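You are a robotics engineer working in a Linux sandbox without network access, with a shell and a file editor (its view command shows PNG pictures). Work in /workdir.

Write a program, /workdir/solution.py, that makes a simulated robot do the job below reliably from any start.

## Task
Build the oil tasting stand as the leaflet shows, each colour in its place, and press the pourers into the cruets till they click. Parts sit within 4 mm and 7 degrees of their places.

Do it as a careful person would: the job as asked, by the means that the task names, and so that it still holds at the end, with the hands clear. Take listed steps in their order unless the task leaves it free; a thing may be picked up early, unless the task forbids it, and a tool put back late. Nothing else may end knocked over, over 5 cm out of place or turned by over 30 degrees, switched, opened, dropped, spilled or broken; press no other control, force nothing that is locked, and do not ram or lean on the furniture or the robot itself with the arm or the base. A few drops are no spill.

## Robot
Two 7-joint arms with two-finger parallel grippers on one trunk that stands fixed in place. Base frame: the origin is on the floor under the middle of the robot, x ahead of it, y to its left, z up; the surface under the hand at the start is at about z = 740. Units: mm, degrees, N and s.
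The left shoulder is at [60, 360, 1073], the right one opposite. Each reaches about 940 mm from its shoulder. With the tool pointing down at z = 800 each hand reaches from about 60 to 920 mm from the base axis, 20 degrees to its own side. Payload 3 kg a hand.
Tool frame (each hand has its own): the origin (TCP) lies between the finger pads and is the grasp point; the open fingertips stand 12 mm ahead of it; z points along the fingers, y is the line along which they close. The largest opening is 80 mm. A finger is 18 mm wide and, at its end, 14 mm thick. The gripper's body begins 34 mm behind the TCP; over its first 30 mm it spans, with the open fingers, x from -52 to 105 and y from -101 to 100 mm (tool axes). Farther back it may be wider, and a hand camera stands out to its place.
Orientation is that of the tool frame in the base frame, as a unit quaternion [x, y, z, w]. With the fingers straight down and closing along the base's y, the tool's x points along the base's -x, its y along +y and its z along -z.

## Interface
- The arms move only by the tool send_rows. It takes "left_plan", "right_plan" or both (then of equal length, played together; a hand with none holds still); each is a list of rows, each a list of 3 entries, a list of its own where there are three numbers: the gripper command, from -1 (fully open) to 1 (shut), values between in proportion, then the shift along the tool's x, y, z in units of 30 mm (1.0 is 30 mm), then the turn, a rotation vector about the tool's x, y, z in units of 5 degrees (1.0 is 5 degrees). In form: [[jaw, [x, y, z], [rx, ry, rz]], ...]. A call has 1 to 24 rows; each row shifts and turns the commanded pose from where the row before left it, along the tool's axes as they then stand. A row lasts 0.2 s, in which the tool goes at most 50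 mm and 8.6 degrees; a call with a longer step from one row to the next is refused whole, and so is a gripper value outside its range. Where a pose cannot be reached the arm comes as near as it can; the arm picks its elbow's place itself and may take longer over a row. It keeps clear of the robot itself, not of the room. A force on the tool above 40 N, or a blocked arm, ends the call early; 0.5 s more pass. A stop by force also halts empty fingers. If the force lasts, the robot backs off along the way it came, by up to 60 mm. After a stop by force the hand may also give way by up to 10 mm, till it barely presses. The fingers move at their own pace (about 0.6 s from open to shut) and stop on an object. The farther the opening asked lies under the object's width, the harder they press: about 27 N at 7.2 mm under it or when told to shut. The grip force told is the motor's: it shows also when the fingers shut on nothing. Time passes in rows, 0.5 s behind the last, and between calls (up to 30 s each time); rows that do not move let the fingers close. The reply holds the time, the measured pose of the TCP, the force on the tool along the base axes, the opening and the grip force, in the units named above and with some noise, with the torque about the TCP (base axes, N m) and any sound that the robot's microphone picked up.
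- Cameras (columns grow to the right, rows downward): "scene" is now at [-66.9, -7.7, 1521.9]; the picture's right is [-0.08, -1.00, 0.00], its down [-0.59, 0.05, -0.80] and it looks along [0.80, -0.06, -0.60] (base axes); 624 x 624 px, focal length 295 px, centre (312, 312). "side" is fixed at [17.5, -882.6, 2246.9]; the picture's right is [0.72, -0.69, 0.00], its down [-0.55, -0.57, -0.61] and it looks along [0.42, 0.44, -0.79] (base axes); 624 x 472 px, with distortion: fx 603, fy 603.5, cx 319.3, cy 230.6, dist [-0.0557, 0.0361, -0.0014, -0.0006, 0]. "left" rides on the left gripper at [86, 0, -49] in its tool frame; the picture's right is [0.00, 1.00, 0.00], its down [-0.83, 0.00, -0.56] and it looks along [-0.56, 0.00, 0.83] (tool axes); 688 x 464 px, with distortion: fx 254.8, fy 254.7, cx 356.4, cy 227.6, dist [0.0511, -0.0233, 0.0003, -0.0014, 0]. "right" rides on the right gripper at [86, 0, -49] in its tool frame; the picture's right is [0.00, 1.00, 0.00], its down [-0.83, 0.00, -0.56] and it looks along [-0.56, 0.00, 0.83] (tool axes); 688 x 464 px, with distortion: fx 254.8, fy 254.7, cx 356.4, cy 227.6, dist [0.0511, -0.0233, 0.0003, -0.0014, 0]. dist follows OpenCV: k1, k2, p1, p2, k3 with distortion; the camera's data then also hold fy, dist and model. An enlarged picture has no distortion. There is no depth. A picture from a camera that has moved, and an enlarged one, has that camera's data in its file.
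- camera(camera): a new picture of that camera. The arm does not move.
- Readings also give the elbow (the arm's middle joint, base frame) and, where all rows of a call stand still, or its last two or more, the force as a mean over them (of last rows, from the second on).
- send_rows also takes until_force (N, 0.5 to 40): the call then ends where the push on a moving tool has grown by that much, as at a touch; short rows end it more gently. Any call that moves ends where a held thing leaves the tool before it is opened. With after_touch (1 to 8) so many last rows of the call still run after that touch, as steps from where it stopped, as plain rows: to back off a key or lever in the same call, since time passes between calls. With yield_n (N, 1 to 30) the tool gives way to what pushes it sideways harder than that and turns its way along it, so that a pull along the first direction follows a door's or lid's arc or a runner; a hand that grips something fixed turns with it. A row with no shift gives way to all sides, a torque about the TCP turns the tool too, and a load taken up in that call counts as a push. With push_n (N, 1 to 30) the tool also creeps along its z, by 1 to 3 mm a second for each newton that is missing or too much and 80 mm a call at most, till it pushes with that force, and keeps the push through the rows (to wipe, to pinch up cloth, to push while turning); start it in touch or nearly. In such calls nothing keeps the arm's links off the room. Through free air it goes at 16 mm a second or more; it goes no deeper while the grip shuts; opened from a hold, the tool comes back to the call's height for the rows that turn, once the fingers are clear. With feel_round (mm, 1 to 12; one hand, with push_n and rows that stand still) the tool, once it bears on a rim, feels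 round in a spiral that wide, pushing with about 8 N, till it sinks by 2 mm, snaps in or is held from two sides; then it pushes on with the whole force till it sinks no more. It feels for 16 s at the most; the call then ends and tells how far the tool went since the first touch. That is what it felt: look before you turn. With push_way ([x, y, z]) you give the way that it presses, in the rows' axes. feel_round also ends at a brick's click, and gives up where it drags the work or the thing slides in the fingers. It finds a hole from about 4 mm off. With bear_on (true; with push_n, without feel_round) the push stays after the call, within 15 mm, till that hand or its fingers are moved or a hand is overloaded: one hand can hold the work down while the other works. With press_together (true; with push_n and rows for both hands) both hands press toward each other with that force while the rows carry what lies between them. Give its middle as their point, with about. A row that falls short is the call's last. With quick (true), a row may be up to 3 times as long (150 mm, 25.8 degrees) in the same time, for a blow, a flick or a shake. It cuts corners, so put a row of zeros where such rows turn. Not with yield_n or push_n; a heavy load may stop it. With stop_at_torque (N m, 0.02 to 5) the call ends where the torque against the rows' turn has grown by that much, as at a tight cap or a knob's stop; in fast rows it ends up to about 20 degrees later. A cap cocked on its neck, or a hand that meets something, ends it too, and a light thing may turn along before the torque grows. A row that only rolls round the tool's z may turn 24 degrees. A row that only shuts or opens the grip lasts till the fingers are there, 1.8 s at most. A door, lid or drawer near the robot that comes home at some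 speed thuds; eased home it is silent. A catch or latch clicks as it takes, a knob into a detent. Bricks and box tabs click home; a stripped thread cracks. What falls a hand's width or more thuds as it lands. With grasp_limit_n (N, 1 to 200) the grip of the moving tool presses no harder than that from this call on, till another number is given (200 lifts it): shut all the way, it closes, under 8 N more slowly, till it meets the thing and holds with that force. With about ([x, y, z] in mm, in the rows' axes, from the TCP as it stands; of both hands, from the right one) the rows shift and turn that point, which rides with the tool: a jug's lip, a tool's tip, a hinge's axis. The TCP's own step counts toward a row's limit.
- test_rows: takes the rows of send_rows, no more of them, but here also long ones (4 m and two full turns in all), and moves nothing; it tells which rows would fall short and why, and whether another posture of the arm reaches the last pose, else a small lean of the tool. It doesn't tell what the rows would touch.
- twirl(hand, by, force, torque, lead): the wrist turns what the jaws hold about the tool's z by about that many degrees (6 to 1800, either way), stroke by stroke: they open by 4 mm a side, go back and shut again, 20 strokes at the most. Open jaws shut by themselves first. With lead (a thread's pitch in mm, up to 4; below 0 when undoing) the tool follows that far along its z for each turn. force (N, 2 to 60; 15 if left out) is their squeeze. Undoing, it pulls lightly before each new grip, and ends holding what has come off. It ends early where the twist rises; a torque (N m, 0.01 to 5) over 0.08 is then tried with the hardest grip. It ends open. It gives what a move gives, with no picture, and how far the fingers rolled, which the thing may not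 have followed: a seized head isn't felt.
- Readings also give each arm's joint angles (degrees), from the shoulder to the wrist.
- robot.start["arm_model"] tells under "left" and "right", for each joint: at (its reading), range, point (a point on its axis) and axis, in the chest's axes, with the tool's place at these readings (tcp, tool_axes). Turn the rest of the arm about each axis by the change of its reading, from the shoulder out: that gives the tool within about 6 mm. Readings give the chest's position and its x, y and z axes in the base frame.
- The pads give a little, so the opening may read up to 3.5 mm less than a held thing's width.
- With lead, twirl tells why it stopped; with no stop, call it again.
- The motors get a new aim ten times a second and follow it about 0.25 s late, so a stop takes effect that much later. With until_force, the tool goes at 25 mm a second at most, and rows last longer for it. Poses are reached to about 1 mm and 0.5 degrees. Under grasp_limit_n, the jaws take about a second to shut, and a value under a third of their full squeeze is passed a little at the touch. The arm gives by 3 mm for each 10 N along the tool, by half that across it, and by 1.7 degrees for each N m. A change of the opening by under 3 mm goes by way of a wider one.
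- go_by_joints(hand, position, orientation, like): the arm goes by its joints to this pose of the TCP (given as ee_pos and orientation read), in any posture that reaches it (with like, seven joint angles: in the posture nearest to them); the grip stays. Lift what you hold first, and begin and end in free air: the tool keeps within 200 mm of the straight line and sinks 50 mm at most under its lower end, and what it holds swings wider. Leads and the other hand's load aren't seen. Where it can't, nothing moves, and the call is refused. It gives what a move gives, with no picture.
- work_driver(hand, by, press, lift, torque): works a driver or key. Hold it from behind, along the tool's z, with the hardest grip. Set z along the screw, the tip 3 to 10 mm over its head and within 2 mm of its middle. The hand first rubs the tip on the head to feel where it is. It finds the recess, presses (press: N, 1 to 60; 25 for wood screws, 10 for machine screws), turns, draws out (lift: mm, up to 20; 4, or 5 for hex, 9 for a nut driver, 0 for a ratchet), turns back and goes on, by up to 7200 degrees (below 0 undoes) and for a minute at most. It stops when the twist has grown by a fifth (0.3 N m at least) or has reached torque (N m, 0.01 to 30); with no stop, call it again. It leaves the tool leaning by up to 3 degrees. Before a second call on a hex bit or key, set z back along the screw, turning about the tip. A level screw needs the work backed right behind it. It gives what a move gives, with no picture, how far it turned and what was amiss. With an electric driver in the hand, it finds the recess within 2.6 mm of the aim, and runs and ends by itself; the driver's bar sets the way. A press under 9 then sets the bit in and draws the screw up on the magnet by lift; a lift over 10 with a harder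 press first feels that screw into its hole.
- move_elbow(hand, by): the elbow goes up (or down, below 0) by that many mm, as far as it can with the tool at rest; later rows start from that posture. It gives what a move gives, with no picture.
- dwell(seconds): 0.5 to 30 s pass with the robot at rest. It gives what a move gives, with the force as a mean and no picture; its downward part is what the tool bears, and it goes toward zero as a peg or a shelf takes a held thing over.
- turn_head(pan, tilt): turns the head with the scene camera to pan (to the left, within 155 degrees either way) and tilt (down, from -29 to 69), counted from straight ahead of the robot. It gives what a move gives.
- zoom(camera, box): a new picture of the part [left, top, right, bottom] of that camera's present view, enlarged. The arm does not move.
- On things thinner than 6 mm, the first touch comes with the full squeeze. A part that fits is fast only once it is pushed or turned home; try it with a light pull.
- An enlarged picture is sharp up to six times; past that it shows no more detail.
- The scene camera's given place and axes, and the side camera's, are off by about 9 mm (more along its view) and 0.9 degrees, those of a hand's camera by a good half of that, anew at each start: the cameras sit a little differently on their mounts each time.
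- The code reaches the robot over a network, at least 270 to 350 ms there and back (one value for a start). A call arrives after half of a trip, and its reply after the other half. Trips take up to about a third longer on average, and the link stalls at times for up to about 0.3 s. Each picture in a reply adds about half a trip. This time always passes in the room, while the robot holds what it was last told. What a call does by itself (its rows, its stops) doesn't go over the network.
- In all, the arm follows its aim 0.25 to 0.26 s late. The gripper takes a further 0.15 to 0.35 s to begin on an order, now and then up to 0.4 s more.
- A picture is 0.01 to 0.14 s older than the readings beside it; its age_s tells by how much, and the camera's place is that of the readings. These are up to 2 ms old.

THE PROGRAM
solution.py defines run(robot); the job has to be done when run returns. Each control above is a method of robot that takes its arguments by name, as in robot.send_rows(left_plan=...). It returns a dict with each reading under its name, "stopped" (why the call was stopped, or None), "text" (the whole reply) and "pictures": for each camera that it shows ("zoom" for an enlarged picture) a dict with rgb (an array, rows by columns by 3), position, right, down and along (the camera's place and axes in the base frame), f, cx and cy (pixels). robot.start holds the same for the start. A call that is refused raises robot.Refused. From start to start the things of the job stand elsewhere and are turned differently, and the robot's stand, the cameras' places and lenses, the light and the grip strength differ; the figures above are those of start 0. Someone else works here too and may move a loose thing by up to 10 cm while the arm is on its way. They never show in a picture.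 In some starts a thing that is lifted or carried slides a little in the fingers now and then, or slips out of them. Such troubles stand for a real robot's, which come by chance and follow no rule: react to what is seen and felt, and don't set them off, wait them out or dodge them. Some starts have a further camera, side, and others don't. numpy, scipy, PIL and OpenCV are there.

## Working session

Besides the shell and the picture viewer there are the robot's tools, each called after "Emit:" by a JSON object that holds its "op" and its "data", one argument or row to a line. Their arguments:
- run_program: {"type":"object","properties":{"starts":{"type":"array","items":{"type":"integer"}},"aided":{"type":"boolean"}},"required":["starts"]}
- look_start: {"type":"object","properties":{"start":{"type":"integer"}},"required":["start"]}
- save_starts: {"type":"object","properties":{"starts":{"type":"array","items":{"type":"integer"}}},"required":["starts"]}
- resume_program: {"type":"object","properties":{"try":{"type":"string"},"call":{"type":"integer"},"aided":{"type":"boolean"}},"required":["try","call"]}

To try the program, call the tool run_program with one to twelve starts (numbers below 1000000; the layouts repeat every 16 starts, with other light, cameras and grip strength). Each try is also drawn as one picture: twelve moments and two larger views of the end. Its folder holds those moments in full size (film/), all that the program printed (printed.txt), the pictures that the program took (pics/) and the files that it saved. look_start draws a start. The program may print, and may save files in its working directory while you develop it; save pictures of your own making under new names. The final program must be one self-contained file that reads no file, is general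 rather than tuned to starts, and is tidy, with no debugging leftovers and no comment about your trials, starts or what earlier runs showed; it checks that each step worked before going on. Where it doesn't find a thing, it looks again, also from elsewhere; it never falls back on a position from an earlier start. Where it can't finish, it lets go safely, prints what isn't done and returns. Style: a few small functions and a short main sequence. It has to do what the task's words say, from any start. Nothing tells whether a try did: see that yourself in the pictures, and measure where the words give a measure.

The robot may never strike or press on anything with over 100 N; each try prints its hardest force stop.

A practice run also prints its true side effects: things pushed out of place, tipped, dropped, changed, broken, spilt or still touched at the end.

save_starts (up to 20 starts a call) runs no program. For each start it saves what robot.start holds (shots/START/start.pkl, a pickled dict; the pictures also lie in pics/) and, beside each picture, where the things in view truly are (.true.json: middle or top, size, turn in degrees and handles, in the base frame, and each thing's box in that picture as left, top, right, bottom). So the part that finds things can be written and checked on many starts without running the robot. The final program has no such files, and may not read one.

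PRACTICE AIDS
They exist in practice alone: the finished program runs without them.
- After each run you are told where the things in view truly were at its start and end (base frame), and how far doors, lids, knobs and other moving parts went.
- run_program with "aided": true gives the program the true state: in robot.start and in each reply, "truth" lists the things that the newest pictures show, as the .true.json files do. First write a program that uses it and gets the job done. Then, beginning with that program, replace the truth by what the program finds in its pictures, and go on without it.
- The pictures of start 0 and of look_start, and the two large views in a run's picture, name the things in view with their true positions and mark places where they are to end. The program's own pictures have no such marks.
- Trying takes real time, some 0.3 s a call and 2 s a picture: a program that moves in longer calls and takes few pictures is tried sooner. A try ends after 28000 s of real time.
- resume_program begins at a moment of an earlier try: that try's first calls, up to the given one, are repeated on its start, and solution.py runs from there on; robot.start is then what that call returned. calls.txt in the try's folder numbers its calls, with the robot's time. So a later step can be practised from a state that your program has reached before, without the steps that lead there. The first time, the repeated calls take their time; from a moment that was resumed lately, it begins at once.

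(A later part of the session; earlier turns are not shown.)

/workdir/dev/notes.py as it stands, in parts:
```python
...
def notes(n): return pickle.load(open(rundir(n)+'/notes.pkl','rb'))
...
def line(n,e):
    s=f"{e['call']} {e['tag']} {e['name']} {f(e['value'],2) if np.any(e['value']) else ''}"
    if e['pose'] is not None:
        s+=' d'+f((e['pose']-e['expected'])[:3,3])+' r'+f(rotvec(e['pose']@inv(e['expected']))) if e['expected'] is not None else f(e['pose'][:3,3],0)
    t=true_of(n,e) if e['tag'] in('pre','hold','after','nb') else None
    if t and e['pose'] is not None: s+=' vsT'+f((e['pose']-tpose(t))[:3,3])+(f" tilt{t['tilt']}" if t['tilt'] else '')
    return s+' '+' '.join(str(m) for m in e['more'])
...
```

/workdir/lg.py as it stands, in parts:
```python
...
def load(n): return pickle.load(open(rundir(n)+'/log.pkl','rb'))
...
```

Emit:
{"op": "run_program", "data": {
  "starts": [700,701,702,703,704,709,715,716,717,718,719,720],
  "aided": true
}}

```text
start 700: the program ran to its end; ended at 313 s after 137 calls; force stops 0; side effects: none; picture: runs/026_start700/film.png
truly, at the start (base frame, mm): oak post middle [728.0, 256.0, 782.0], turned -125.0 degrees; oak post middle [902.0, -252.0, 782.0], turned -52.0 degrees; cruet rail middle [874.0, -40.0, 757.0], turned -94.0 degrees; lemon oil cruet middle [929.0, 293.0, 797.0], turned -98.0 degrees; dipping dish middle [781.0, -278.0, 755.0], turned -77.0 degrees; lemon tile middle [740.0, -465.0, 765.0], turned -90.0 degrees; basil oil cruet middle [828.0, 290.0, 797.0], turned -115.0 degrees; dipping dish middle [642.0, -284.0, 755.0], turned -71.0 degrees; basil tile middle [640.0, -465.0, 765.0], turned -90.0 degrees; chilli oil cruet middle [907.0, 368.0, 797.0], turned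 -78.0 degrees; dipping dish middle [789.0, -357.0, 755.0], turned -93.0 degrees; chilli tile middle [790.0, -465.0, 765.0], turned -90.0 degrees; garlic oil cruet middle [637.0, 306.0, 797.0], turned -62.0 degrees; dipping dish middle [679.0, -355.0, 755.0], turned -88.0 degrees; garlic tile middle [690.0, -465.0, 765.0], turned -90.0 degrees; tasting sign middle [865.0, -385.0, 855.0], turned -90.0 degrees
truly, at the end (base frame, mm): oak post middle [728.0, 256.0, 782.0], turned -125.0 degrees; oak post middle [902.0, -252.0, 782.0], turned -52.0 degrees; cruet rail middle [874.0, -40.0, 757.0], turned -94.0 degrees; lemon oil cruet middle [929.0, 293.0, 797.0], turned -98.0 degrees; dipping dish middle [781.0, -278.0, 755.0], turned -77.0 degrees; lemon tile middle [637.0, 51.0, 770.0], turned -90.0 degrees; basil oil cruet middle [828.0, 290.0, 797.0], turned -115.0 degrees; dipping dish middle [642.0, -284.0, 755.0], turned -71.0 degrees; basil tile middle [638.0, -16.0, 770.0], turned -90.0 degrees; chilli oil cruet middle [907.0, 368.0, 797.0], turned -78.0 degrees; dipping dish middle [789.0, -357.0, 755.0], turned -93.0 degrees; chilli tile middle [638.0, -85.0, 770.0], turned -90.0 degrees; garlic oil cruet middle [637.0, 306.0, 797.0], turned -62.0 degrees; dipping dish middle [679.0, -355.0, 755.0], turned -88.0 degrees; garlic tile middle [638.0, -152.0, 770.0], turned -90.0 degrees; tasting sign middle [865.0, -385.0, 855.0], turned -90.0 degrees
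drops {'tile': 2}
DROP green tile 82 [ 640. -324.  815.]
Trouble: the green tile is no longer in the fingers.
Not done: yellow dish, green dish, red dish, blue dish, oak post, oak post, oak rail, yellow cruet, green cruet, red cruet, blue cruet, steel pourer, steel pourer, steel pourer, steel pourer, slate sign.
calls 138 robot time 312.5 cpu 95

start 701: the program ran to its end; ended at 361 s after 152 calls; force stops 0; side effects: none; picture: runs/026_start701/film.png
truly, at the start (base frame, mm): oak post middle [836.0, 222.0, 782.0], turned -115.0 degrees; oak post middle [890.0, -282.0, 782.0], turned -96.0 degrees; cruet rail middle [881.0, -44.0, 757.0], turned -86.0 degrees; lemon oil cruet middle [944.0, 207.0, 797.0], turned -86.0 degrees; dipping dish middle [786.0, -312.0, 755.0], turned -78.0 degrees; lemon tile middle [740.0, -465.0, 765.0], turned -90.0 degrees; basil oil cruet middle [684.0, 248.0, 797.0], turned -115.0 degrees; dipping dish middle [683.0, -294.0, 755.0], turned -104.0 degrees; basil tile middle [640.0, -465.0, 765.0], turned -90.0 degrees; chilli oil cruet middle [814.0, 282.0, 797.0], turned -77.0 degrees; dipping dish middle [584.0, -303.0, 755.0], turned -73.0 degrees; chilli tile middle [790.0, -465.0, 765.0], turned -90.0 degrees; garlic oil cruet middle [665.0, 372.0, 797.0], turned -82.0 degrees; dipping dish middle [706.0, -391.0, 755.0], turned -76.0 degrees; garlic tile middle [690.0, -465.0, 765.0], turned -90.0 degrees; tasting sign middle [865.0, -385.0, 855.0], turned -90.0 degrees
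truly, at the end (base frame, mm): oak post middle [836.0, 222.0, 782.0], turned -115.0 degrees; oak post middle [890.0, -282.0, 782.0], turned -96.0 degrees; cruet rail middle [881.0, -44.0, 757.0], turned -86.0 degrees; lemon oil cruet middle [944.0, 207.0, 797.0], turned -86.0 degrees; dipping dish middle [786.0, -312.0, 755.0], turned -78.0 degrees; lemon tile middle [639.0, 53.0, 770.0], turned -90.0 degrees; basil oil cruet middle [684.0, 248.0, 797.0], turned -115.0 degrees; dipping dish middle [683.0, -294.0, 755.0], turned -104.0 degrees; basil tile middle [639.0, -16.0, 770.0], turned -90.0 degrees; chilli oil cruet middle [814.0, 282.0, 797.0], turned -77.0 degrees; dipping dish middle [584.0, -303.0, 755.0], turned -73.0 degrees; chilli tile middle [639.0, -84.0, 770.0], turned -90.0 degrees; garlic oil cruet middle [665.0, 372.0, 797.0], turned -82.0 degrees; dipping dish middle [706.0, -391.0, 755.0], turned -76.0 degrees; garlic tile middle [639.0, -151.0, 770.0], turned -90.0 degrees; tasting sign middle [865.0, -385.0, 855.0], turned -90.0 degrees
drops {'tile': 1}
DROP red tile 60 [ 720. -466.  816.]
Trouble: the red tile is no longer in the fingers.
Trouble: no tile can be found and reached.
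Not done: yellow dish, green dish, red dish, blue dish, oak post, oak post, oak rail, yellow cruet, green cruet, red cruet, blue cruet, steel pourer, steel pourer, steel pourer, steel pourer, slate sign.
calls 153 robot time 361.2 cpu 121

start 702: the program ran to its end; ended at 354 s after 161 calls; force stops 0; side effects: none; picture: runs/026_start702/film.png
truly, at the start (base frame, mm): oak post middle [840.0, 202.0, 782.0], turned -89.0 degrees; oak post middle [820.0, -355.0, 782.0], turned -93.0 degrees; cruet rail middle [872.0, -62.0, 757.0], turned -89.0 degrees; lemon oil cruet middle [929.0, 295.0, 797.0], turned -62.0 degrees; dipping dish middle [743.0, -290.0, 755.0], turned -108.0 degrees; lemon tile middle [740.0, -465.0, 765.0], turned -90.0 degrees; basil oil cruet middle [754.0, 259.0, 797.0], turned -53.0 degrees; dipping dish middle [601.0, -292.0, 755.0], turned -89.0 degrees; basil tile middle [640.0, -465.0, 765.0], turned -90.0 degrees; chilli oil cruet middle [896.0, 387.0, 797.0], turned -76.0 degrees; dipping dish middle [731.0, -366.0, 755.0], turned -107.0 degrees; chilli tile middle [790.0, -465.0, 765.0], turned -90.0 degrees; garlic oil cruet middle [717.0, 338.0, 797.0], turned -104.0 degrees; dipping dish middle [597.0, -385.0, 755.0], turned -58.0 degrees; garlic tile middle [690.0, -465.0, 765.0], turned -90.0 degrees; tasting sign middle [865.0, -385.0, 855.0], turned -90.0 degrees
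truly, at the end (base frame, mm): oak post middle [840.0, 202.0, 782.0], turned -89.0 degrees; oak post middle [820.0, -355.0, 782.0], turned -93.0 degrees; cruet rail middle [872.0, -62.0, 757.0], turned -89.0 degrees; lemon oil cruet middle [929.0, 295.0, 797.0], turned -62.0 degrees; dipping dish middle [743.0, -290.0, 755.0], turned -108.0 degrees; lemon tile middle [639.0, 54.0, 770.0], turned -90.0 degrees; basil oil cruet middle [754.0, 259.0, 797.0], turned -53.0 degrees; dipping dish middle [601.0, -292.0, 755.0], turned -89.0 degrees; basil tile middle [639.0, -14.0, 770.0], turned -90.0 degrees; chilli oil cruet middle [896.0, 387.0, 797.0], turned -76.0 degrees; dipping dish middle [731.0, -366.0, 755.0], turned -107.0 degrees; chilli tile middle [639.0, -83.0, 770.0], turned -90.0 degrees; garlic oil cruet middle [717.0, 338.0, 797.0], turned -104.0 degrees; dipping dish middle [597.0, -385.0, 755.0], turned -58.0 degrees; garlic tile middle [638.0, -150.0, 770.0], turned -91.0 degrees; tasting sign middle [865.0, -385.0, 855.0], turned -90.0 degrees
drops {'tile': 0}
DROP blue tile 45 [ 638. -153.  799.]
Trouble: the blue tile is no longer in the fingers.
Not done: yellow dish, green dish, red dish, blue dish, oak post, oak post, oak rail, yellow cruet, green cruet, red cruet, blue cruet, steel pourer, steel pourer, steel pourer, steel pourer, slate sign.
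calls 162 robot time 353.6 cpu 97

start 703: the program ran to its end; ended at 382 s after 167 calls; force stops 0; side effects: none; picture: runs/026_start703/film.png
truly, at the start (base frame, mm): oak post middle [800.0, 250.0, 782.0], turned -99.0 degrees; oak post middle [845.0, -287.0, 782.0], turned -114.0 degrees; cruet rail middle [881.0, -47.0, 757.0], turned -92.0 degrees; lemon oil cruet middle [859.0, 250.0, 797.0], turned -67.0 degrees; dipping dish middle [702.0, -306.0, 755.0], turned -98.0 degrees; lemon tile middle [740.0, -465.0, 765.0], turned -90.0 degrees; basil oil cruet middle [656.0, 247.0, 797.0], turned -89.0 degrees; dipping dish middle [605.0, -298.0, 755.0], turned -90.0 degrees; basil tile middle [640.0, -465.0, 765.0], turned -90.0 degrees; chilli oil cruet middle [877.0, 370.0, 797.0], turned -116.0 degrees; dipping dish middle [787.0, -395.0, 755.0], turned -102.0 degrees; chilli tile middle [790.0, -465.0, 765.0], turned -90.0 degrees; garlic oil cruet middle [696.0, 383.0, 797.0], turned -70.0 degrees; dipping dish middle [670.0, -382.0, 755.0], turned -109.0 degrees; garlic tile middle [690.0, -465.0, 765.0], turned -90.0 degrees; tasting sign middle [865.0, -385.0, 855.0], turned -90.0 degrees
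truly, at the end (base frame, mm): oak post middle [800.0, 250.0, 782.0], turned -99.0 degrees; oak post middle [845.0, -287.0, 782.0], turned -114.0 degrees; cruet rail middle [881.0, -47.0, 757.0], turned -92.0 degrees; lemon oil cruet middle [859.0, 250.0, 797.0], turned -67.0 degrees; dipping dish middle [575.0, -376.0, 755.0], turned 86.0 degrees; lemon tile middle [638.0, 52.0, 770.0], turned -90.0 degrees; basil oil cruet middle [656.0, 247.0, 797.0], turned -89.0 degrees; dipping dish middle [605.0, -298.0, 755.0], turned -90.0 degrees; basil tile middle [638.0, -17.0, 770.0], turned -90.0 degrees; chilli oil cruet middle [877.0, 370.0, 797.0], turned -116.0 degrees; dipping dish middle [787.0, -395.0, 755.0], turned -102.0 degrees; chilli tile middle [638.0, -84.0, 770.0], turned -90.0 degrees; garlic oil cruet middle [696.0, 383.0, 797.0], turned -70.0 degrees; dipping dish middle [670.0, -383.0, 755.0], turned -109.0 degrees; garlic tile middle [638.0, -152.0, 770.0], turned -90.0 degrees; tasting sign middle [865.0, -385.0, 855.0], turned -90.0 degrees
drops {'tile': 1}
DROP red tile 59 [ 654. -156.  815.]
Trouble: the red tile is no longer in the fingers.
Not done: yellow dish, green dish, red dish, blue dish, oak post, oak post, oak rail, yellow cruet, green cruet, red cruet, blue cruet, steel pourer, steel pourer, steel pourer, steel pourer, slate sign.
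calls 168 robot time 381.4 cpu 119

start 704: the program ran to its end; ended at 386 s after 164 calls; force stops 0; side effects: none; picture: runs/026_start704/film.png
truly, at the start (base frame, mm): oak post middle [848.0, 142.0, 782.0], turned -98.0 degrees; oak post middle [883.0, -280.0, 782.0], turned -117.0 degrees; cruet rail middle [883.0, -76.0, 757.0], turned -92.0 degrees; lemon oil cruet middle [827.0, 255.0, 797.0], turned -85.0 degrees; dipping dish middle [695.0, -299.0, 755.0], turned -79.0 degrees; lemon tile middle [740.0, -465.0, 765.0], turned -90.0 degrees; basil oil cruet middle [668.0, 296.0, 797.0], turned -106.0 degrees; dipping dish middle [572.0, -210.0, 755.0], turned -115.0 degrees; basil tile middle [640.0, -465.0, 765.0], turned -90.0 degrees; chilli oil cruet middle [836.0, 407.0, 797.0], turned -83.0 degrees; dipping dish middle [766.0, -381.0, 755.0], turned -80.0 degrees; chilli tile middle [790.0, -465.0, 765.0], turned -90.0 degrees; garlic oil cruet middle [765.0, 387.0, 797.0], turned -90.0 degrees; dipping dish middle [609.0, -313.0, 755.0], turned -100.0 degrees; garlic tile middle [690.0, -465.0, 765.0], turned -90.0 degrees; tasting sign middle [865.0, -385.0, 855.0], turned -90.0 degrees
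truly, at the end (base frame, mm): oak post middle [848.0, 142.0, 782.0], turned -98.0 degrees; oak post middle [883.0, -280.0, 782.0], turned -117.0 degrees; cruet rail middle [883.0, -76.0, 757.0], turned -92.0 degrees; lemon oil cruet middle [827.0, 255.0, 797.0], turned -85.0 degrees; dipping dish middle [762.0, -284.0, 755.0], turned -82.0 degrees; lemon tile middle [639.0, 52.0, 770.0], turned -90.0 degrees; basil oil cruet middle [668.0, 296.0, 797.0], turned -106.0 degrees; dipping dish middle [572.0, -210.0, 755.0], turned -115.0 degrees; basil tile middle [639.0, -15.0, 770.0], turned -90.0 degrees; chilli oil cruet middle [836.0, 407.0, 797.0], turned -83.0 degrees; dipping dish middle [766.0, -381.0, 755.0], turned -80.0 degrees; chilli tile middle [639.0, -84.0, 770.0], turned -90.0 degrees; garlic oil cruet middle [765.0, 387.0, 797.0], turned -90.0 degrees; dipping dish middle [609.0, -313.0, 755.0], turned -100.0 degrees; garlic tile middle [639.0, -151.0, 770.0], turned -90.0 degrees; tasting sign middle [865.0, -385.0, 855.0], turned -90.0 degrees
drops {'tile': 0}
DROP blue tile 47 [ 671. -348.  796.]
Trouble: the blue tile is no longer in the fingers.
Not done: yellow dish, green dish, red dish, blue dish, oak post, oak post, oak rail, yellow cruet, green cruet, red cruet, blue cruet, steel pourer, steel pourer, steel pourer, steel pourer, slate sign.
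calls 165 robot time 385.4 cpu 107

start 709: the program ran to its end; ended at 483 s after 213 calls; force stops 0; side effects: none; picture: runs/026_start709/film.png
truly, at the start (base frame, mm): oak post middle [830.0, 179.0, 782.0], turned -76.0 degrees; oak post middle [860.0, -269.0, 782.0], turned -102.0 degrees; cruet rail middle [867.0, -64.0, 757.0], turned -90.0 degrees; lemon oil cruet middle [926.0, 230.0, 797.0], turned -99.0 degrees; dipping dish middle [797.0, -299.0, 755.0], turned -113.0 degrees; lemon tile middle [740.0, -465.0, 765.0], turned -90.0 degrees; basil oil cruet middle [856.0, 247.0, 797.0], turned -115.0 degrees; dipping dish middle [656.0, -272.0, 755.0], turned -88.0 degrees; basil tile middle [640.0, -465.0, 765.0], turned -90.0 degrees; chilli oil cruet middle [777.0, 250.0, 797.0], turned -68.0 degrees; dipping dish middle [721.0, -378.0, 755.0], turned -106.0 degrees; chilli tile middle [790.0, -465.0, 765.0], turned -90.0 degrees; garlic oil cruet middle [703.0, 367.0, 797.0], turned -79.0 degrees; dipping dish middle [617.0, -367.0, 755.0], turned -59.0 degrees; garlic tile middle [690.0, -465.0, 765.0], turned -90.0 degrees; tasting sign middle [865.0, -385.0, 855.0], turned -90.0 degrees
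truly, at the end (base frame, mm): oak post middle [830.0, 179.0, 782.0], turned -76.0 degrees; oak post middle [860.0, -269.0, 782.0], turned -102.0 degrees; cruet rail middle [867.0, -64.0, 757.0], turned -90.0 degrees; lemon oil cruet middle [926.0, 230.0, 797.0], turned -99.0 degrees; dipping dish middle [797.0, -299.0, 755.0], turned -113.0 degrees; lemon tile middle [638.0, 52.0, 770.0], turned -90.0 degrees; basil oil cruet middle [856.0, 247.0, 797.0], turned -115.0 degrees; dipping dish middle [656.0, -271.0, 755.0], turned -87.0 degrees; basil tile middle [638.0, -16.0, 770.0], turned -90.0 degrees; chilli oil cruet middle [777.0, 250.0, 797.0], turned -68.0 degrees; dipping dish middle [721.0, -378.0, 755.0], turned -106.0 degrees; chilli tile middle [638.0, -84.0, 770.0], turned -90.0 degrees; garlic oil cruet middle [703.0, 367.0, 797.0], turned -79.0 degrees; dipping dish middle [617.0, -367.0, 755.0], turned -59.0 degrees; garlic tile middle [639.0, -152.0, 770.0], turned -90.0 degrees; tasting sign middle [865.0, -385.0, 855.0], turned -90.0 degrees
drops {'tile': 0}
DROP blue tile 46 [ 654. -248.  799.]
Trouble: the blue tile is no longer in the fingers.
Trouble: the red tile is no longer in the fingers.
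Trouble: the right arm falls short.
Not done: yellow dish, green dish, red dish, blue dish, oak post, oak post, oak rail, yellow cruet, green cruet, red cruet, blue cruet, steel pourer, steel pourer, steel pourer, steel pourer, slate sign.
calls 214 robot time 482.4 cpu 145

start 715: the program ran to its end; ended at 312 s after 135 calls; force stops 0; side effects: none; picture: runs/026_start715/film.png
truly, at the start (base frame, mm): oak post middle [852.0, 200.0, 782.0], turned -61.0 degrees; oak post middle [897.0, -264.0, 782.0], turned -104.0 degrees; cruet rail middle [887.0, -50.0, 757.0], turned -83.0 degrees; lemon oil cruet middle [847.0, 278.0, 797.0], turned -64.0 degrees; dipping dish middle [788.0, -315.0, 755.0], turned -103.0 degrees; lemon tile middle [740.0, -465.0, 765.0], turned -90.0 degrees; basil oil cruet middle [744.0, 281.0, 797.0], turned -82.0 degrees; dipping dish middle [583.0, -203.0, 755.0], turned -89.0 degrees; basil tile middle [640.0, -465.0, 765.0], turned -90.0 degrees; chilli oil cruet middle [877.0, 394.0, 797.0], turned -79.0 degrees; dipping dish middle [716.0, -394.0, 755.0], turned -121.0 degrees; chilli tile middle [790.0, -465.0, 765.0], turned -90.0 degrees; garlic oil cruet middle [761.0, 371.0, 797.0], turned -72.0 degrees; dipping dish middle [648.0, -308.0, 755.0], turned -122.0 degrees; garlic tile middle [690.0, -465.0, 765.0], turned -90.0 degrees; tasting sign middle [865.0, -385.0, 855.0], turned -90.0 degrees
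truly, at the end (base frame, mm): oak post middle [852.0, 200.0, 782.0], turned -61.0 degrees; oak post middle [897.0, -264.0, 782.0], turned -104.0 degrees; cruet rail middle [887.0, -50.0, 757.0], turned -83.0 degrees; lemon oil cruet middle [847.0, 278.0, 797.0], turned -64.0 degrees; dipping dish middle [788.0, -315.0, 755.0], turned -103.0 degrees; lemon tile middle [638.0, 52.0, 770.0], turned -90.0 degrees; basil oil cruet middle [744.0, 281.0, 797.0], turned -82.0 degrees; dipping dish middle [583.0, -203.0, 755.0], turned -89.0 degrees; basil tile middle [639.0, -16.0, 770.0], turned -90.0 degrees; chilli oil cruet middle [877.0, 394.0, 797.0], turned -79.0 degrees; dipping dish middle [716.0, -394.0, 755.0], turned -121.0 degrees; chilli tile middle [638.0, -85.0, 770.0], turned -90.0 degrees; garlic oil cruet middle [761.0, 371.0, 797.0], turned -72.0 degrees; dipping dish middle [648.0, -308.0, 755.0], turned -122.0 degrees; garlic tile middle [638.0, -152.0, 770.0], turned -90.0 degrees; tasting sign middle [865.0, -385.0, 855.0], turned -90.0 degrees
drops {'tile': 1}
DROP red tile 67 [639. -83. 775.]
Trouble: the red tile is no longer in the fingers.
Not done: yellow dish, green dish, red dish, blue dish, oak post, oak post, oak rail, yellow cruet, green cruet, red cruet, blue cruet, steel pourer, steel pourer, steel pourer, steel pourer, slate sign.
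calls 136 robot time 311.4 cpu 96

start 716: the program ran to its end; ended at 568 s after 244 calls; force stops 1, the hardest at 41 N; side effects: none; picture: runs/026_start716/film.png
truly, at the start (base frame, mm): oak post middle [728.0, 256.0, 782.0], turned -125.0 degrees; oak post middle [902.0, -252.0, 782.0], turned -52.0 degrees; cruet rail middle [874.0, -39.0, 757.0], turned -94.0 degrees; lemon oil cruet middle [929.0, 293.0, 797.0], turned -98.0 degrees; dipping dish middle [781.0, -278.0, 755.0], turned -77.0 degrees; lemon tile middle [740.0, -465.0, 765.0], turned -90.0 degrees; basil oil cruet middle [828.0, 290.0, 797.0], turned -115.0 degrees; dipping dish middle [643.0, -284.0, 755.0], turned -71.0 degrees; basil tile middle [640.0, -465.0, 765.0], turned -90.0 degrees; chilli oil cruet middle [907.0, 368.0, 797.0], turned -78.0 degrees; dipping dish middle [789.0, -356.0, 755.0], turned -93.0 degrees; chilli tile middle [790.0, -465.0, 765.0], turned -90.0 degrees; garlic oil cruet middle [637.0, 306.0, 797.0], turned -62.0 degrees; dipping dish middle [679.0, -355.0, 755.0], turned -88.0 degrees; garlic tile middle [690.0, -465.0, 765.0], turned -90.0 degrees; tasting sign middle [865.0, -385.0, 855.0], turned -90.0 degrees
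truly, at the end (base frame, mm): oak post middle [728.0, 256.0, 782.0], turned -125.0 degrees; oak post middle [902.0, -252.0, 782.0], turned -52.0 degrees; cruet rail middle [874.0, -39.0, 757.0], turned -94.0 degrees; lemon oil cruet middle [929.0, 293.0, 797.0], turned -98.0 degrees; dipping dish middle [781.0, -278.0, 755.0], turned -77.0 degrees; lemon tile middle [638.0, 52.0, 770.0], turned 90.0 degrees; basil oil cruet middle [828.0, 290.0, 797.0], turned -115.0 degrees; dipping dish middle [643.0, -284.0, 755.0], turned -71.0 degrees; basil tile middle [638.0, -16.0, 770.0], turned -90.0 degrees; chilli oil cruet middle [907.0, 368.0, 797.0], turned -78.0 degrees; dipping dish middle [789.0, -356.0, 755.0], turned -93.0 degrees; chilli tile middle [639.0, -83.0, 770.0], turned -90.0 degrees; garlic oil cruet middle [637.0, 306.0, 797.0], turned -62.0 degrees; dipping dish middle [679.0, -355.0, 755.0], turned -88.0 degrees; garlic tile middle [638.0, -152.0, 770.0], turned -90.0 degrees; tasting sign middle [865.0, -385.0, 855.0], turned -90.0 degrees
drops {'tile': 3}
DROP yellow tile 114 [665. -68. 815.]
Trouble: the yellow tile is no longer in the fingers.
Not done: yellow dish, green dish, red dish, blue dish, oak post, oak post, oak rail, yellow cruet, green cruet, red cruet, blue cruet, steel pourer, steel pourer, steel pourer, steel pourer, slate sign.
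calls 245 robot time 568.0 cpu 225

start 717: the program ran to its end; ended at 384 s after 177 calls; force stops 1, the hardest at 40 N; side effects: none; picture: runs/026_start717/film.png
truly, at the start (base frame, mm): oak post middle [836.0, 222.0, 782.0], turned -115.0 degrees; oak post middle [890.0, -283.0, 782.0], turned -96.0 degrees; cruet rail middle [881.0, -44.0, 757.0], turned -86.0 degrees; lemon oil cruet middle [944.0, 206.0, 797.0], turned -86.0 degrees; dipping dish middle [786.0, -312.0, 755.0], turned -78.0 degrees; lemon tile middle [740.0, -465.0, 765.0], turned -90.0 degrees; basil oil cruet middle [684.0, 248.0, 797.0], turned -115.0 degrees; dipping dish middle [683.0, -294.0, 755.0], turned -104.0 degrees; basil tile middle [640.0, -465.0, 765.0], turned -90.0 degrees; chilli oil cruet middle [814.0, 281.0, 797.0], turned -77.0 degrees; dipping dish middle [583.0, -303.0, 755.0], turned -73.0 degrees; chilli tile middle [790.0, -465.0, 765.0], turned -90.0 degrees; garlic oil cruet middle [665.0, 371.0, 797.0], turned -82.0 degrees; dipping dish middle [706.0, -391.0, 755.0], turned -76.0 degrees; garlic tile middle [690.0, -465.0, 765.0], turned -90.0 degrees; tasting sign middle [865.0, -385.0, 855.0], turned -90.0 degrees
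truly, at the end (base frame, mm): oak post middle [836.0, 222.0, 782.0], turned -115.0 degrees; oak post middle [890.0, -283.0, 782.0], turned -96.0 degrees; cruet rail middle [881.0, -44.0, 757.0], turned -86.0 degrees; lemon oil cruet middle [944.0, 206.0, 797.0], turned -86.0 degrees; dipping dish middle [786.0, -312.0, 755.0], turned -78.0 degrees; lemon tile middle [639.0, 52.0, 770.0], turned 90.0 degrees; basil oil cruet middle [684.0, 248.0, 797.0], turned -115.0 degrees; dipping dish middle [571.0, -187.0, 755.0], turned 133.0 degrees; basil tile middle [639.0, -16.0, 770.0], turned -90.0 degrees; chilli oil cruet middle [814.0, 281.0, 797.0], turned -77.0 degrees; dipping dish middle [583.0, -303.0, 755.0], turned -73.0 degrees; chilli tile middle [639.0, -84.0, 770.0], turned -91.0 degrees; garlic oil cruet middle [665.0, 371.0, 797.0], turned -82.0 degrees; dipping dish middle [706.0, -391.0, 755.0], turned -76.0 degrees; garlic tile middle [639.0, -152.0, 770.0], turned -90.0 degrees; tasting sign middle [865.0, -385.0, 855.0], turned -90.0 degrees
drops {'tile': 3}
DROP yellow tile 118 [ 681. -161.  815.]
Trouble: the yellow tile is no longer in the fingers.
Not done: yellow dish, green dish, red dish, blue dish, oak post, oak post, oak rail, yellow cruet, green cruet, red cruet, blue cruet, steel pourer, steel pourer, steel pourer, steel pourer, slate sign.
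calls 178 robot time 383.8 cpu 111

start 718: the program ran to its end; ended at 336 s after 163 calls; force stops 0; side effects: none; picture: runs/026_start718/film.png
truly, at the start (base frame, mm): oak post middle [840.0, 202.0, 782.0], turned -89.0 degrees; oak post middle [820.0, -355.0, 782.0], turned -93.0 degrees; cruet rail middle [872.0, -62.0, 757.0], turned -89.0 degrees; lemon oil cruet middle [929.0, 295.0, 797.0], turned -62.0 degrees; dipping dish middle [743.0, -290.0, 755.0], turned -108.0 degrees; lemon tile middle [740.0, -465.0, 765.0], turned -90.0 degrees; basil oil cruet middle [754.0, 259.0, 797.0], turned -53.0 degrees; dipping dish middle [601.0, -292.0, 755.0], turned -89.0 degrees; basil tile middle [640.0, -465.0, 765.0], turned -90.0 degrees; chilli oil cruet middle [896.0, 387.0, 797.0], turned -76.0 degrees; dipping dish middle [731.0, -366.0, 755.0], turned -107.0 degrees; chilli tile middle [790.0, -465.0, 765.0], turned -90.0 degrees; garlic oil cruet middle [717.0, 338.0, 797.0], turned -104.0 degrees; dipping dish middle [597.0, -385.0, 755.0], turned -58.0 degrees; garlic tile middle [690.0, -465.0, 765.0], turned -90.0 degrees; tasting sign middle [865.0, -385.0, 855.0], turned -90.0 degrees
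truly, at the end (base frame, mm): oak post middle [840.0, 202.0, 782.0], turned -89.0 degrees; oak post middle [820.0, -355.0, 782.0], turned -93.0 degrees; cruet rail middle [872.0, -62.0, 757.0], turned -89.0 degrees; lemon oil cruet middle [929.0, 295.0, 797.0], turned -62.0 degrees; dipping dish middle [743.0, -290.0, 755.0], turned -108.0 degrees; lemon tile middle [638.0, 51.0, 770.0], turned -90.0 degrees; basil oil cruet middle [754.0, 259.0, 797.0], turned -53.0 degrees; dipping dish middle [601.0, -292.0, 755.0], turned -89.0 degrees; basil tile middle [638.0, -16.0, 770.0], turned -90.0 degrees; chilli oil cruet middle [896.0, 387.0, 797.0], turned -76.0 degrees; dipping dish middle [731.0, -366.0, 755.0], turned -107.0 degrees; chilli tile middle [638.0, -85.0, 770.0], turned -90.0 degrees; garlic oil cruet middle [717.0, 338.0, 797.0], turned -104.0 degrees; dipping dish middle [597.0, -385.0, 755.0], turned -58.0 degrees; garlic tile middle [638.0, -152.0, 770.0], turned -90.0 degrees; tasting sign middle [865.0, -385.0, 855.0], turned -90.0 degrees
drops {'tile': 2}
DROP green tile 96 [ 640. -266.  815.]
Trouble: the green tile is no longer in the fingers.
Not done: yellow dish, green dish, red dish, blue dish, oak post, oak post, oak rail, yellow cruet, green cruet, red cruet, blue cruet, steel pourer, steel pourer, steel pourer, steel pourer, slate sign.
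calls 164 robot time 336.1 cpu 96

start 719: the program ran to its end; ended at 494 s after 205 calls; force stops 0; side effects: none; picture: runs/026_start719/film.png
truly, at the start (base frame, mm): oak post middle [799.0, 251.0, 782.0], turned -99.0 degrees; oak post middle [846.0, -287.0, 782.0], turned -114.0 degrees; cruet rail middle [881.0, -47.0, 757.0], turned -92.0 degrees; lemon oil cruet middle [859.0, 251.0, 797.0], turned -67.0 degrees; dipping dish middle [702.0, -305.0, 755.0], turned -98.0 degrees; lemon tile middle [740.0, -465.0, 765.0], turned -90.0 degrees; basil oil cruet middle [656.0, 248.0, 797.0], turned -89.0 degrees; dipping dish middle [605.0, -297.0, 755.0], turned -90.0 degrees; basil tile middle [640.0, -465.0, 765.0], turned -90.0 degrees; chilli oil cruet middle [877.0, 370.0, 797.0], turned -116.0 degrees; dipping dish middle [787.0, -394.0, 755.0], turned -102.0 degrees; chilli tile middle [790.0, -465.0, 765.0], turned -90.0 degrees; garlic oil cruet middle [696.0, 384.0, 797.0], turned -70.0 degrees; dipping dish middle [670.0, -382.0, 755.0], turned -109.0 degrees; garlic tile middle [690.0, -465.0, 765.0], turned -90.0 degrees; tasting sign middle [865.0, -385.0, 855.0], turned -90.0 degrees
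truly, at the end (base frame, mm): oak post middle [799.0, 251.0, 782.0], turned -99.0 degrees; oak post middle [846.0, -287.0, 782.0], turned -114.0 degrees; cruet rail middle [881.0, -47.0, 757.0], turned -92.0 degrees; lemon oil cruet middle [859.0, 251.0, 797.0], turned -67.0 degrees; dipping dish middle [702.0, -305.0, 755.0], turned -98.0 degrees; lemon tile middle [639.0, 52.0, 770.0], turned -90.0 degrees; basil oil cruet middle [656.0, 248.0, 797.0], turned -89.0 degrees; dipping dish middle [605.0, -297.0, 755.0], turned -90.0 degrees; basil tile middle [638.0, -16.0, 770.0], turned -90.0 degrees; chilli oil cruet middle [877.0, 370.0, 797.0], turned -116.0 degrees; dipping dish middle [787.0, -394.0, 755.0], turned -102.0 degrees; chilli tile middle [638.0, -84.0, 770.0], turned -90.0 degrees; garlic oil cruet middle [696.0, 384.0, 797.0], turned -70.0 degrees; dipping dish middle [670.0, -382.0, 755.0], turned -109.0 degrees; garlic tile middle [639.0, -152.0, 770.0], turned -90.0 degrees; tasting sign middle [865.0, -385.0, 855.0], turned -90.0 degrees
drops {'tile': 2}
DROP green tile 100 [640. -15. 782.]
Trouble: the green tile is no longer in the fingers.
Trouble: the green tile is not where it was.
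Not done: yellow dish, green dish, red dish, blue dish, oak post, oak post, oak rail, yellow cruet, green cruet, red cruet, blue cruet, steel pourer, steel pourer, steel pourer, steel pourer, slate sign.
calls 206 robot time 494.0 cpu 148

start 720: the program ran to its end; ended at 341 s after 146 calls; force stops 0; side effects: none; picture: runs/026_start720/film.png
truly, at the start (base frame, mm): oak post middle [848.0, 141.0, 782.0], turned -98.0 degrees; oak post middle [883.0, -281.0, 782.0], turned -118.0 degrees; cruet rail middle [883.0, -76.0, 757.0], turned -92.0 degrees; lemon oil cruet middle [827.0, 255.0, 797.0], turned -85.0 degrees; dipping dish middle [695.0, -300.0, 755.0], turned -79.0 degrees; lemon tile middle [740.0, -465.0, 765.0], turned -90.0 degrees; basil oil cruet middle [668.0, 295.0, 797.0], turned -106.0 degrees; dipping dish middle [572.0, -210.0, 755.0], turned -115.0 degrees; basil tile middle [640.0, -465.0, 765.0], turned -90.0 degrees; chilli oil cruet middle [836.0, 407.0, 797.0], turned -83.0 degrees; dipping dish middle [766.0, -381.0, 755.0], turned -80.0 degrees; chilli tile middle [790.0, -465.0, 765.0], turned -90.0 degrees; garlic oil cruet middle [766.0, 386.0, 797.0], turned -90.0 degrees; dipping dish middle [609.0, -314.0, 755.0], turned -100.0 degrees; garlic tile middle [690.0, -465.0, 765.0], turned -90.0 degrees; tasting sign middle [865.0, -385.0, 855.0], turned -90.0 degrees
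truly, at the end (base frame, mm): oak post middle [848.0, 141.0, 782.0], turned -98.0 degrees; oak post middle [883.0, -281.0, 782.0], turned -118.0 degrees; cruet rail middle [883.0, -76.0, 757.0], turned -92.0 degrees; lemon oil cruet middle [827.0, 255.0, 797.0], turned -85.0 degrees; dipping dish middle [695.0, -300.0, 755.0], turned -79.0 degrees; lemon tile middle [640.0, 52.0, 770.0], turned -90.0 degrees; basil oil cruet middle [668.0, 295.0, 797.0], turned -106.0 degrees; dipping dish middle [572.0, -210.0, 755.0], turned -115.0 degrees; basil tile middle [639.0, -16.0, 770.0], turned -90.0 degrees; chilli oil cruet middle [836.0, 407.0, 797.0], turned -83.0 degrees; dipping dish middle [766.0, -381.0, 755.0], turned -80.0 degrees; chilli tile middle [639.0, -84.0, 770.0], turned -90.0 degrees; garlic oil cruet middle [766.0, 386.0, 797.0], turned -90.0 degrees; dipping dish middle [609.0, -314.0, 755.0], turned -100.0 degrees; garlic tile middle [638.0, -152.0, 770.0], turned -90.0 degrees; tasting sign middle [865.0, -385.0, 855.0], turned -90.0 degrees
drops {'tile': 3}
DROP yellow tile 115 [ 671. -113.  815.]
Trouble: the yellow tile is no longer in the fingers.
Not done: yellow dish, green dish, red dish, blue dish, oak post, oak post, oak rail, yellow cruet, green cruet, red cruet, blue cruet, steel pourer, steel pourer, steel pourer, steel pourer, slate sign.
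calls 147 robot time 340.9 cpu 109
```

```bash
cd /workdir; export OMP_NUM_THREADS=1 OPENBLAS_NUM_THREADS=1; cat dev/t_story.py; cat > dev/t_stops.py <<'E'
"""Calls that were stopped by force, or fell short: RUN…"""
from notes import *
import glob
for run in sys.argv[1:]:
    for d in sorted(glob.glob(f'runs/{int(run):03d}_start*')):
        n=(int(run),int(d.split('start')[1])); L=load(n)
        for i,l in enumerate(L):
            s=l[2].get('stopped') if isinstance(l[2],dict) else None
            if s and 'until_force' not in l[1] and 'push_n' not in l[1] or s and '40' in s:
                p=[e for e in notes(n) if e['tag']=='plan' and e['call']<=i]
                print(n,i,l[0],{k:v for k,v in l[1].items() if 'plan' not in k},s[:150],'|',line(n,p[-1]) if p else '')
        for e in notes(n):
            if e['tag']=='trouble' and 'short' in e['more'][0]: print(n,e['call'],e['more'])
E
python3 dev/t_stops.py 25 26
```

```text
"""What happened to a dropped part: RUN START name"""
from notes import *
n=(int(sys.argv[1]),int(sys.argv[2])); name=sys.argv[3]; L=load(n); kind=name.split()[-1]
word={v:k for k,v in COL.items()}.get(name.split()[0],'') if kind!='dish' else ''
first=[e['call'] for e in notes(n) if e['tag']=='trouble' and name in e['more'][0]][0]; prev=None; count=0
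for e in notes(n):
    if e['call']<first or e['name']!=name and not(e['tag']=='trouble' and kind in e['more'][0]) or e['tag'] in('fallen','aim'): continue
    s=f"{e['call']} {e['tag']}"
    if e['tag']=='trouble': s+=' '+e['more'][0]
    elif e['tag'] in('down','lowered','yield','felt'): s+=' d'+f((e['pose']-e['expected'])[:3,3])
    elif e['tag']=='plan': s+=f" {e['value']:.1f} {e['more'][0]} grip{e['more'][1]} to {None if e['expected'] is None else (f(e['expected'][:3,3],0),round(lean(e['expected'])))}"
    else:
        s+=f" {np.ravel(e['value'])[0]:.2f}"
        if e['pose'] is not None: s+=f" mid{f(apply(e['pose'],SH[kind].middle),0)} h{heading(e['pose']):.0f} lean{lean(e['pose']):.0f}"
    T=[t for t in L[e['call']][2].get('truth',[]) if t['name'].startswith(word) and t['name'].endswith(kind)] if word else []
    if T and T[0]!=prev: prev=T[0]; s+=f"   TRUE{f(prev['centre'],0)} h{wrap(prev['yaw']+90):.0f} tilt{prev['tilt']}"
    print(s); count+=1
    if count>int(sys.argv[4]) if len(sys.argv)>4 else count>22: break
(25, 702) 46 send_rows {} stopped in row 5 (right hand): the held thing left the tool; the commanded pose is now the measured one | 38 plan blue tile (0.71)(688 -464 746) right 0 [ -0. -25.  -0.] 0
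(25, 703) 293 send_rows {} stopped in row 7 (right hand): the held thing left the tool; the commanded pose is now the measured one | 284 plan oak rail (8.20)(881 -48 752) right 1 [ -0. -25.  -0.] 0
(25, 704) 75 send_rows {} stopped in row 5 (right hand): the held thing left the tool; the commanded pose is now the measured one | 67 plan blue tile (11.55)(664 -322 740) right 1 [ -0. -40.  -0.] 0
(25, 706) 456 send_rows {} stopped in row 5 (left hand): the held thing left the tool; the commanded pose is now the measured one | 448 plan green cruet (0.27)(820 280 739) left 0 [ -0. -25.  -0.] -15
(25, 707) 68 send_rows {'until_force': 6} stopped in row 9 (right hand): the force on the tool passed its limit at 40 N (the readings are from after the stop); the commanded pose is now the me | 62 plan blue tile (13.23) d(-25.2 0.0 0.0) r(0.0 -0.0 179.0) right 4 [  -0. -105.   -0.] 0
(25, 714) 229 ('the right arm falls short',)
(26, 709) 108 send_rows {} stopped in row 24 (right hand): the held thing left the tool; the commanded pose is now the measured one | 99 plan red tile (4.78)(789 -465 746) right 1 [ -0. -30.  -0.] 0
(26, 709) 159 ('the right arm falls short',)
(26, 716) 189 send_rows {} stopped in row 3 (right hand): the force on the tool passed its limit at 41 N (the readings are from after the stop); the commanded pose is now the me | 175 plan yellow tile (9.35) d(71.3 -9.8 29.7) r(15.5 17.0 153.4) right 4 [  -0. -105.   -0.] 0
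(26, 717) 154 send_rows {'until_force': 6} stopped in row 9 (right hand): the force on the tool passed its limit at 40 N (the readings are from after the stop); the commanded pose is now the me | 149 plan yellow tile (7.36)(712 -249 742) right 2 [ -0. -70.  -0.] 0
```

```bash
cd /workdir; export OMP_NUM_THREADS=1 OPENBLAS_NUM_THREADS=1; python3 dev/t_story.py 26 716 "yellow tile" 60; python3 dev/t_story.py 26 717 "yellow tile" 40
```

```text
116 trouble the yellow tile is no longer in the fingers   TRUE(681 -151 778) h1 tilt68
127 search 0.55 mid(678 -152 777) h-18 lean64
128 plan 13.7 right grip15 to ('(691 -465 744)', 0)
132 pre 0.70 mid(682 -157 778) h1 lean56
133 plan 12.9 right grip15 to ('(691 -465 744)', 0)
136 pre 0.73 mid(682 -155 778) h1 lean56
138 down d(0.1 0.8 -0.6)
142 hold 0.66 mid(692 -468 795) h0 lean1   TRUE(692 -464 791) h0 tilt13
146 lowered d(-0.5 0.8 11.9)   TRUE(690 -460 773) h0 tilt12
150 lowered d(0.4 -1.0 11.7)   TRUE(691 -462 772) h-1 tilt12
155 lowered d(-1.6 -0.1 12.1)   TRUE(689 -461 773) h0 tilt12
159 lowered d(-0.1 1.2 12.2)   TRUE(691 -459 773) h0 tilt12
163 lowered d(0.3 -0.9 11.7)   TRUE(691 -461 772) h-1 tilt12
167 lowered d(0.2 -0.4 12.0)   TRUE(690 -461 772) h0 tilt12
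168 felt d(-1.1 -0.9 11.7)   TRUE(689 -462 773) h1 tilt12
171 plan 4.8 right grip1 to None   TRUE(690 -466 770) h1 tilt16
174 pre 0.51 mid(677 -467 767) h6 lean104
175 plan 9.3 right grip4 to ('(587 -458 742)', 90)
178 pre 0.43 mid(678 -465 769) h4 lean101
180 down d(0.0 0.8 -0.2)   TRUE(690 -465 770) h1 tilt16
185 hold 0.40 mid(559 -476 784) h-147 lean48   TRUE(560 -475 763) h-150 tilt11
191 lowered d(-0.2 0.1 9.8)   TRUE(563 -471 751) h-150 tilt76
194 plan 4.9 right grip2 to None   TRUE(560 -470 743) h-149 tilt90
198 pre 0.80 mid(561 -470 742) h31 lean90
199 plan 9.1 right grip6 to ('(550 -410 742)', 90)
203 pre 0.84 mid(561 -471 743) h31 lean90
205 down d(1.0 0.7 1.6)
209 hold 0.76 mid(571 -409 762) h0 lean90   TRUE(570 -409 763) h-180 tilt90
213 lowered d(1.0 -0.8 0.4)   TRUE(571 -411 743) h-180 tilt90
216 plan 4.6 right grip2 to None   TRUE(569 -411 743) h-180 tilt90
220 pre 0.79 mid(570 -411 742) h-0 lean90
223 down d(1.6 -0.8 2.3)
228 hold 0.85 mid(637 51 794) h-0 lean0   TRUE(637 51 794) h-180 tilt0
232 lowered d(1.0 0.8 15.7)   TRUE(641 53 784) h-180 tilt0
236 lowered d(1.5 0.3 15.5)   TRUE(641 52 784) h-180 tilt0
240 lowered d(-1.0 -0.4 1.5)   TRUE(638 52 770) h-180 tilt0
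243 after 0.67 mid(639 52 769) h-1 lean0
120 trouble the yellow tile is no longer in the fingers   TRUE(720 -266 743) h116 tilt90
131 search 0.74 mid(721 -266 742) h-63 lean90
149 plan 7.4 right grip2 to None
152 pre 0.85 mid(721 -268 742) h-64 lean90
154 down d(-0.8 1.1 2.2)
159 hold 0.85 mid(640 49 794) h0 lean3   TRUE(640 50 792) h-180 tilt3
163 lowered d(-0.4 0.6 16.7)   TRUE(640 53 784) h-180 tilt1
167 lowered d(0.8 -0.6 17.1)   TRUE(641 52 784) h-180 tilt0
171 lowered d(-0.9 -0.4 3.2)   TRUE(640 52 770) h-180 tilt1
172 yield d(-0.7 -0.3 3.0)   TRUE(640 52 770) h-180 tilt0
175 after 0.69 mid(640 51 769) h-1 lean0   TRUE(639 52 770) h-180 tilt0
```

```bash
cd /workdir; export OMP_NUM_THREADS=1 OPENBLAS_NUM_THREADS=1; rm -f v/a.png; python3 dev/notes.py "
ims=[]
for n in ((26,717),(26,720)):
    e=[e for e in notes(n) if e['tag']=='after' and e['name']=='yellow tile'][-1]
    v=restore(n,e).rig.view(e['call']); ims.append((v.rgb*170).clip(0,255).astype(np.uint8)[:,:,::-1])
cv2.imwrite('v/a.png',np.hstack(ims))
tell((26,709),140,162)
L=load((26,709))
for i in range(150,160): print(i,L[i][0],{k:(len(v) if 'plan' in k else v) for k,v in L[i][1].items()},L[i][2].get('right_ee_pos'),L[i][2].get('right_joint angles'),L[i][2].get('text','')[:160] if L[i][0]=='test_rows' else '')
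"
```

```text
140 aim red tile  d(-0.4 0.4 17.4) r(0.0 -0.2 0.0) 
141 lowered red tile  d(-1.2 0.5 0.5) r(-0.1 -0.2 -0.0) 
144 after red tile (0.74) d(-0.5 1.0 0.0) r(0.0 0.0 -0.3) vsT(-0.7 0.0 0.6) 
156 plan green tile (4.79)(638 -465 746) right 1 [ -0. -25.  -0.] 0
159 trouble None  the right arm falls short
150 test_rows {'right_plan': 5} None None right hand would fall short: row 1, 2, 3, 4 (row 1: joint 6 at its end (1 is at the shoulder); short by 369.0 mm and 59.0 degrees; another posture of the arm re
151 test_rows {'right_plan': 5} None None right hand would fall short: row 1, 2, 3, 4 (row 1: joint 2, 6 at its end (1 is at the shoulder); short by 370.0 mm and 30.0 degrees; another posture of the arm
152 test_rows {'right_plan': 5} None None right hand would fall short: row 1, 2, 3, 4 (row 1: joint 6 at its end (1 is at the shoulder); short by 369.0 mm and 64.0 degrees; another posture of the arm re
153 test_rows {'right_plan': 5} None None right hand would fall short: row 1, 2, 3, 4 (row 1: joint 6 at its end (1 is at the shoulder); short by 370.0 mm and 34.0 degrees; another posture of the arm re
154 test_rows {'right_plan': 5} None None right hand would fall short: row 1, 2, 3, 4 (row 1: joint 2, 6 at its end (1 is at the shoulder); short by 370.0 mm and 25.0 degrees; another posture of the arm
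155 test_rows {'right_plan': 5} None None right hand would fall short: row 1, 2, 3, 4 (row 1: joint 2, 6 at its end (1 is at the shoulder); short by 359.0 mm and 40.0 degrees; another posture of the arm
156 test_rows {'right_plan': 5} None None right hand would fall short: row 1, 2, 3, 4 (row 1: joint 6 at its end (1 is at the shoulder); short by 371.0 mm and 69.0 degrees; another posture of the arm re
157 send_rows {'right_plan': 18} [626.5, -99.9, 897.5] [97.0, 76.1, -69.5, 135.4, 1.8, -32.7, -101.6] 
158 send_rows {'right_plan': 12} [626.1, -113.7, 896.0] [97.7, 79.3, -73.8, 136.2, -9.8, -32.9, -90.0] 
159 send_rows {'right_plan': 11} [626.4, -119.2, 895.1] [95.4, 73.3, -69.7, 136.7, -1.9, -32.5, -102.0] 
```

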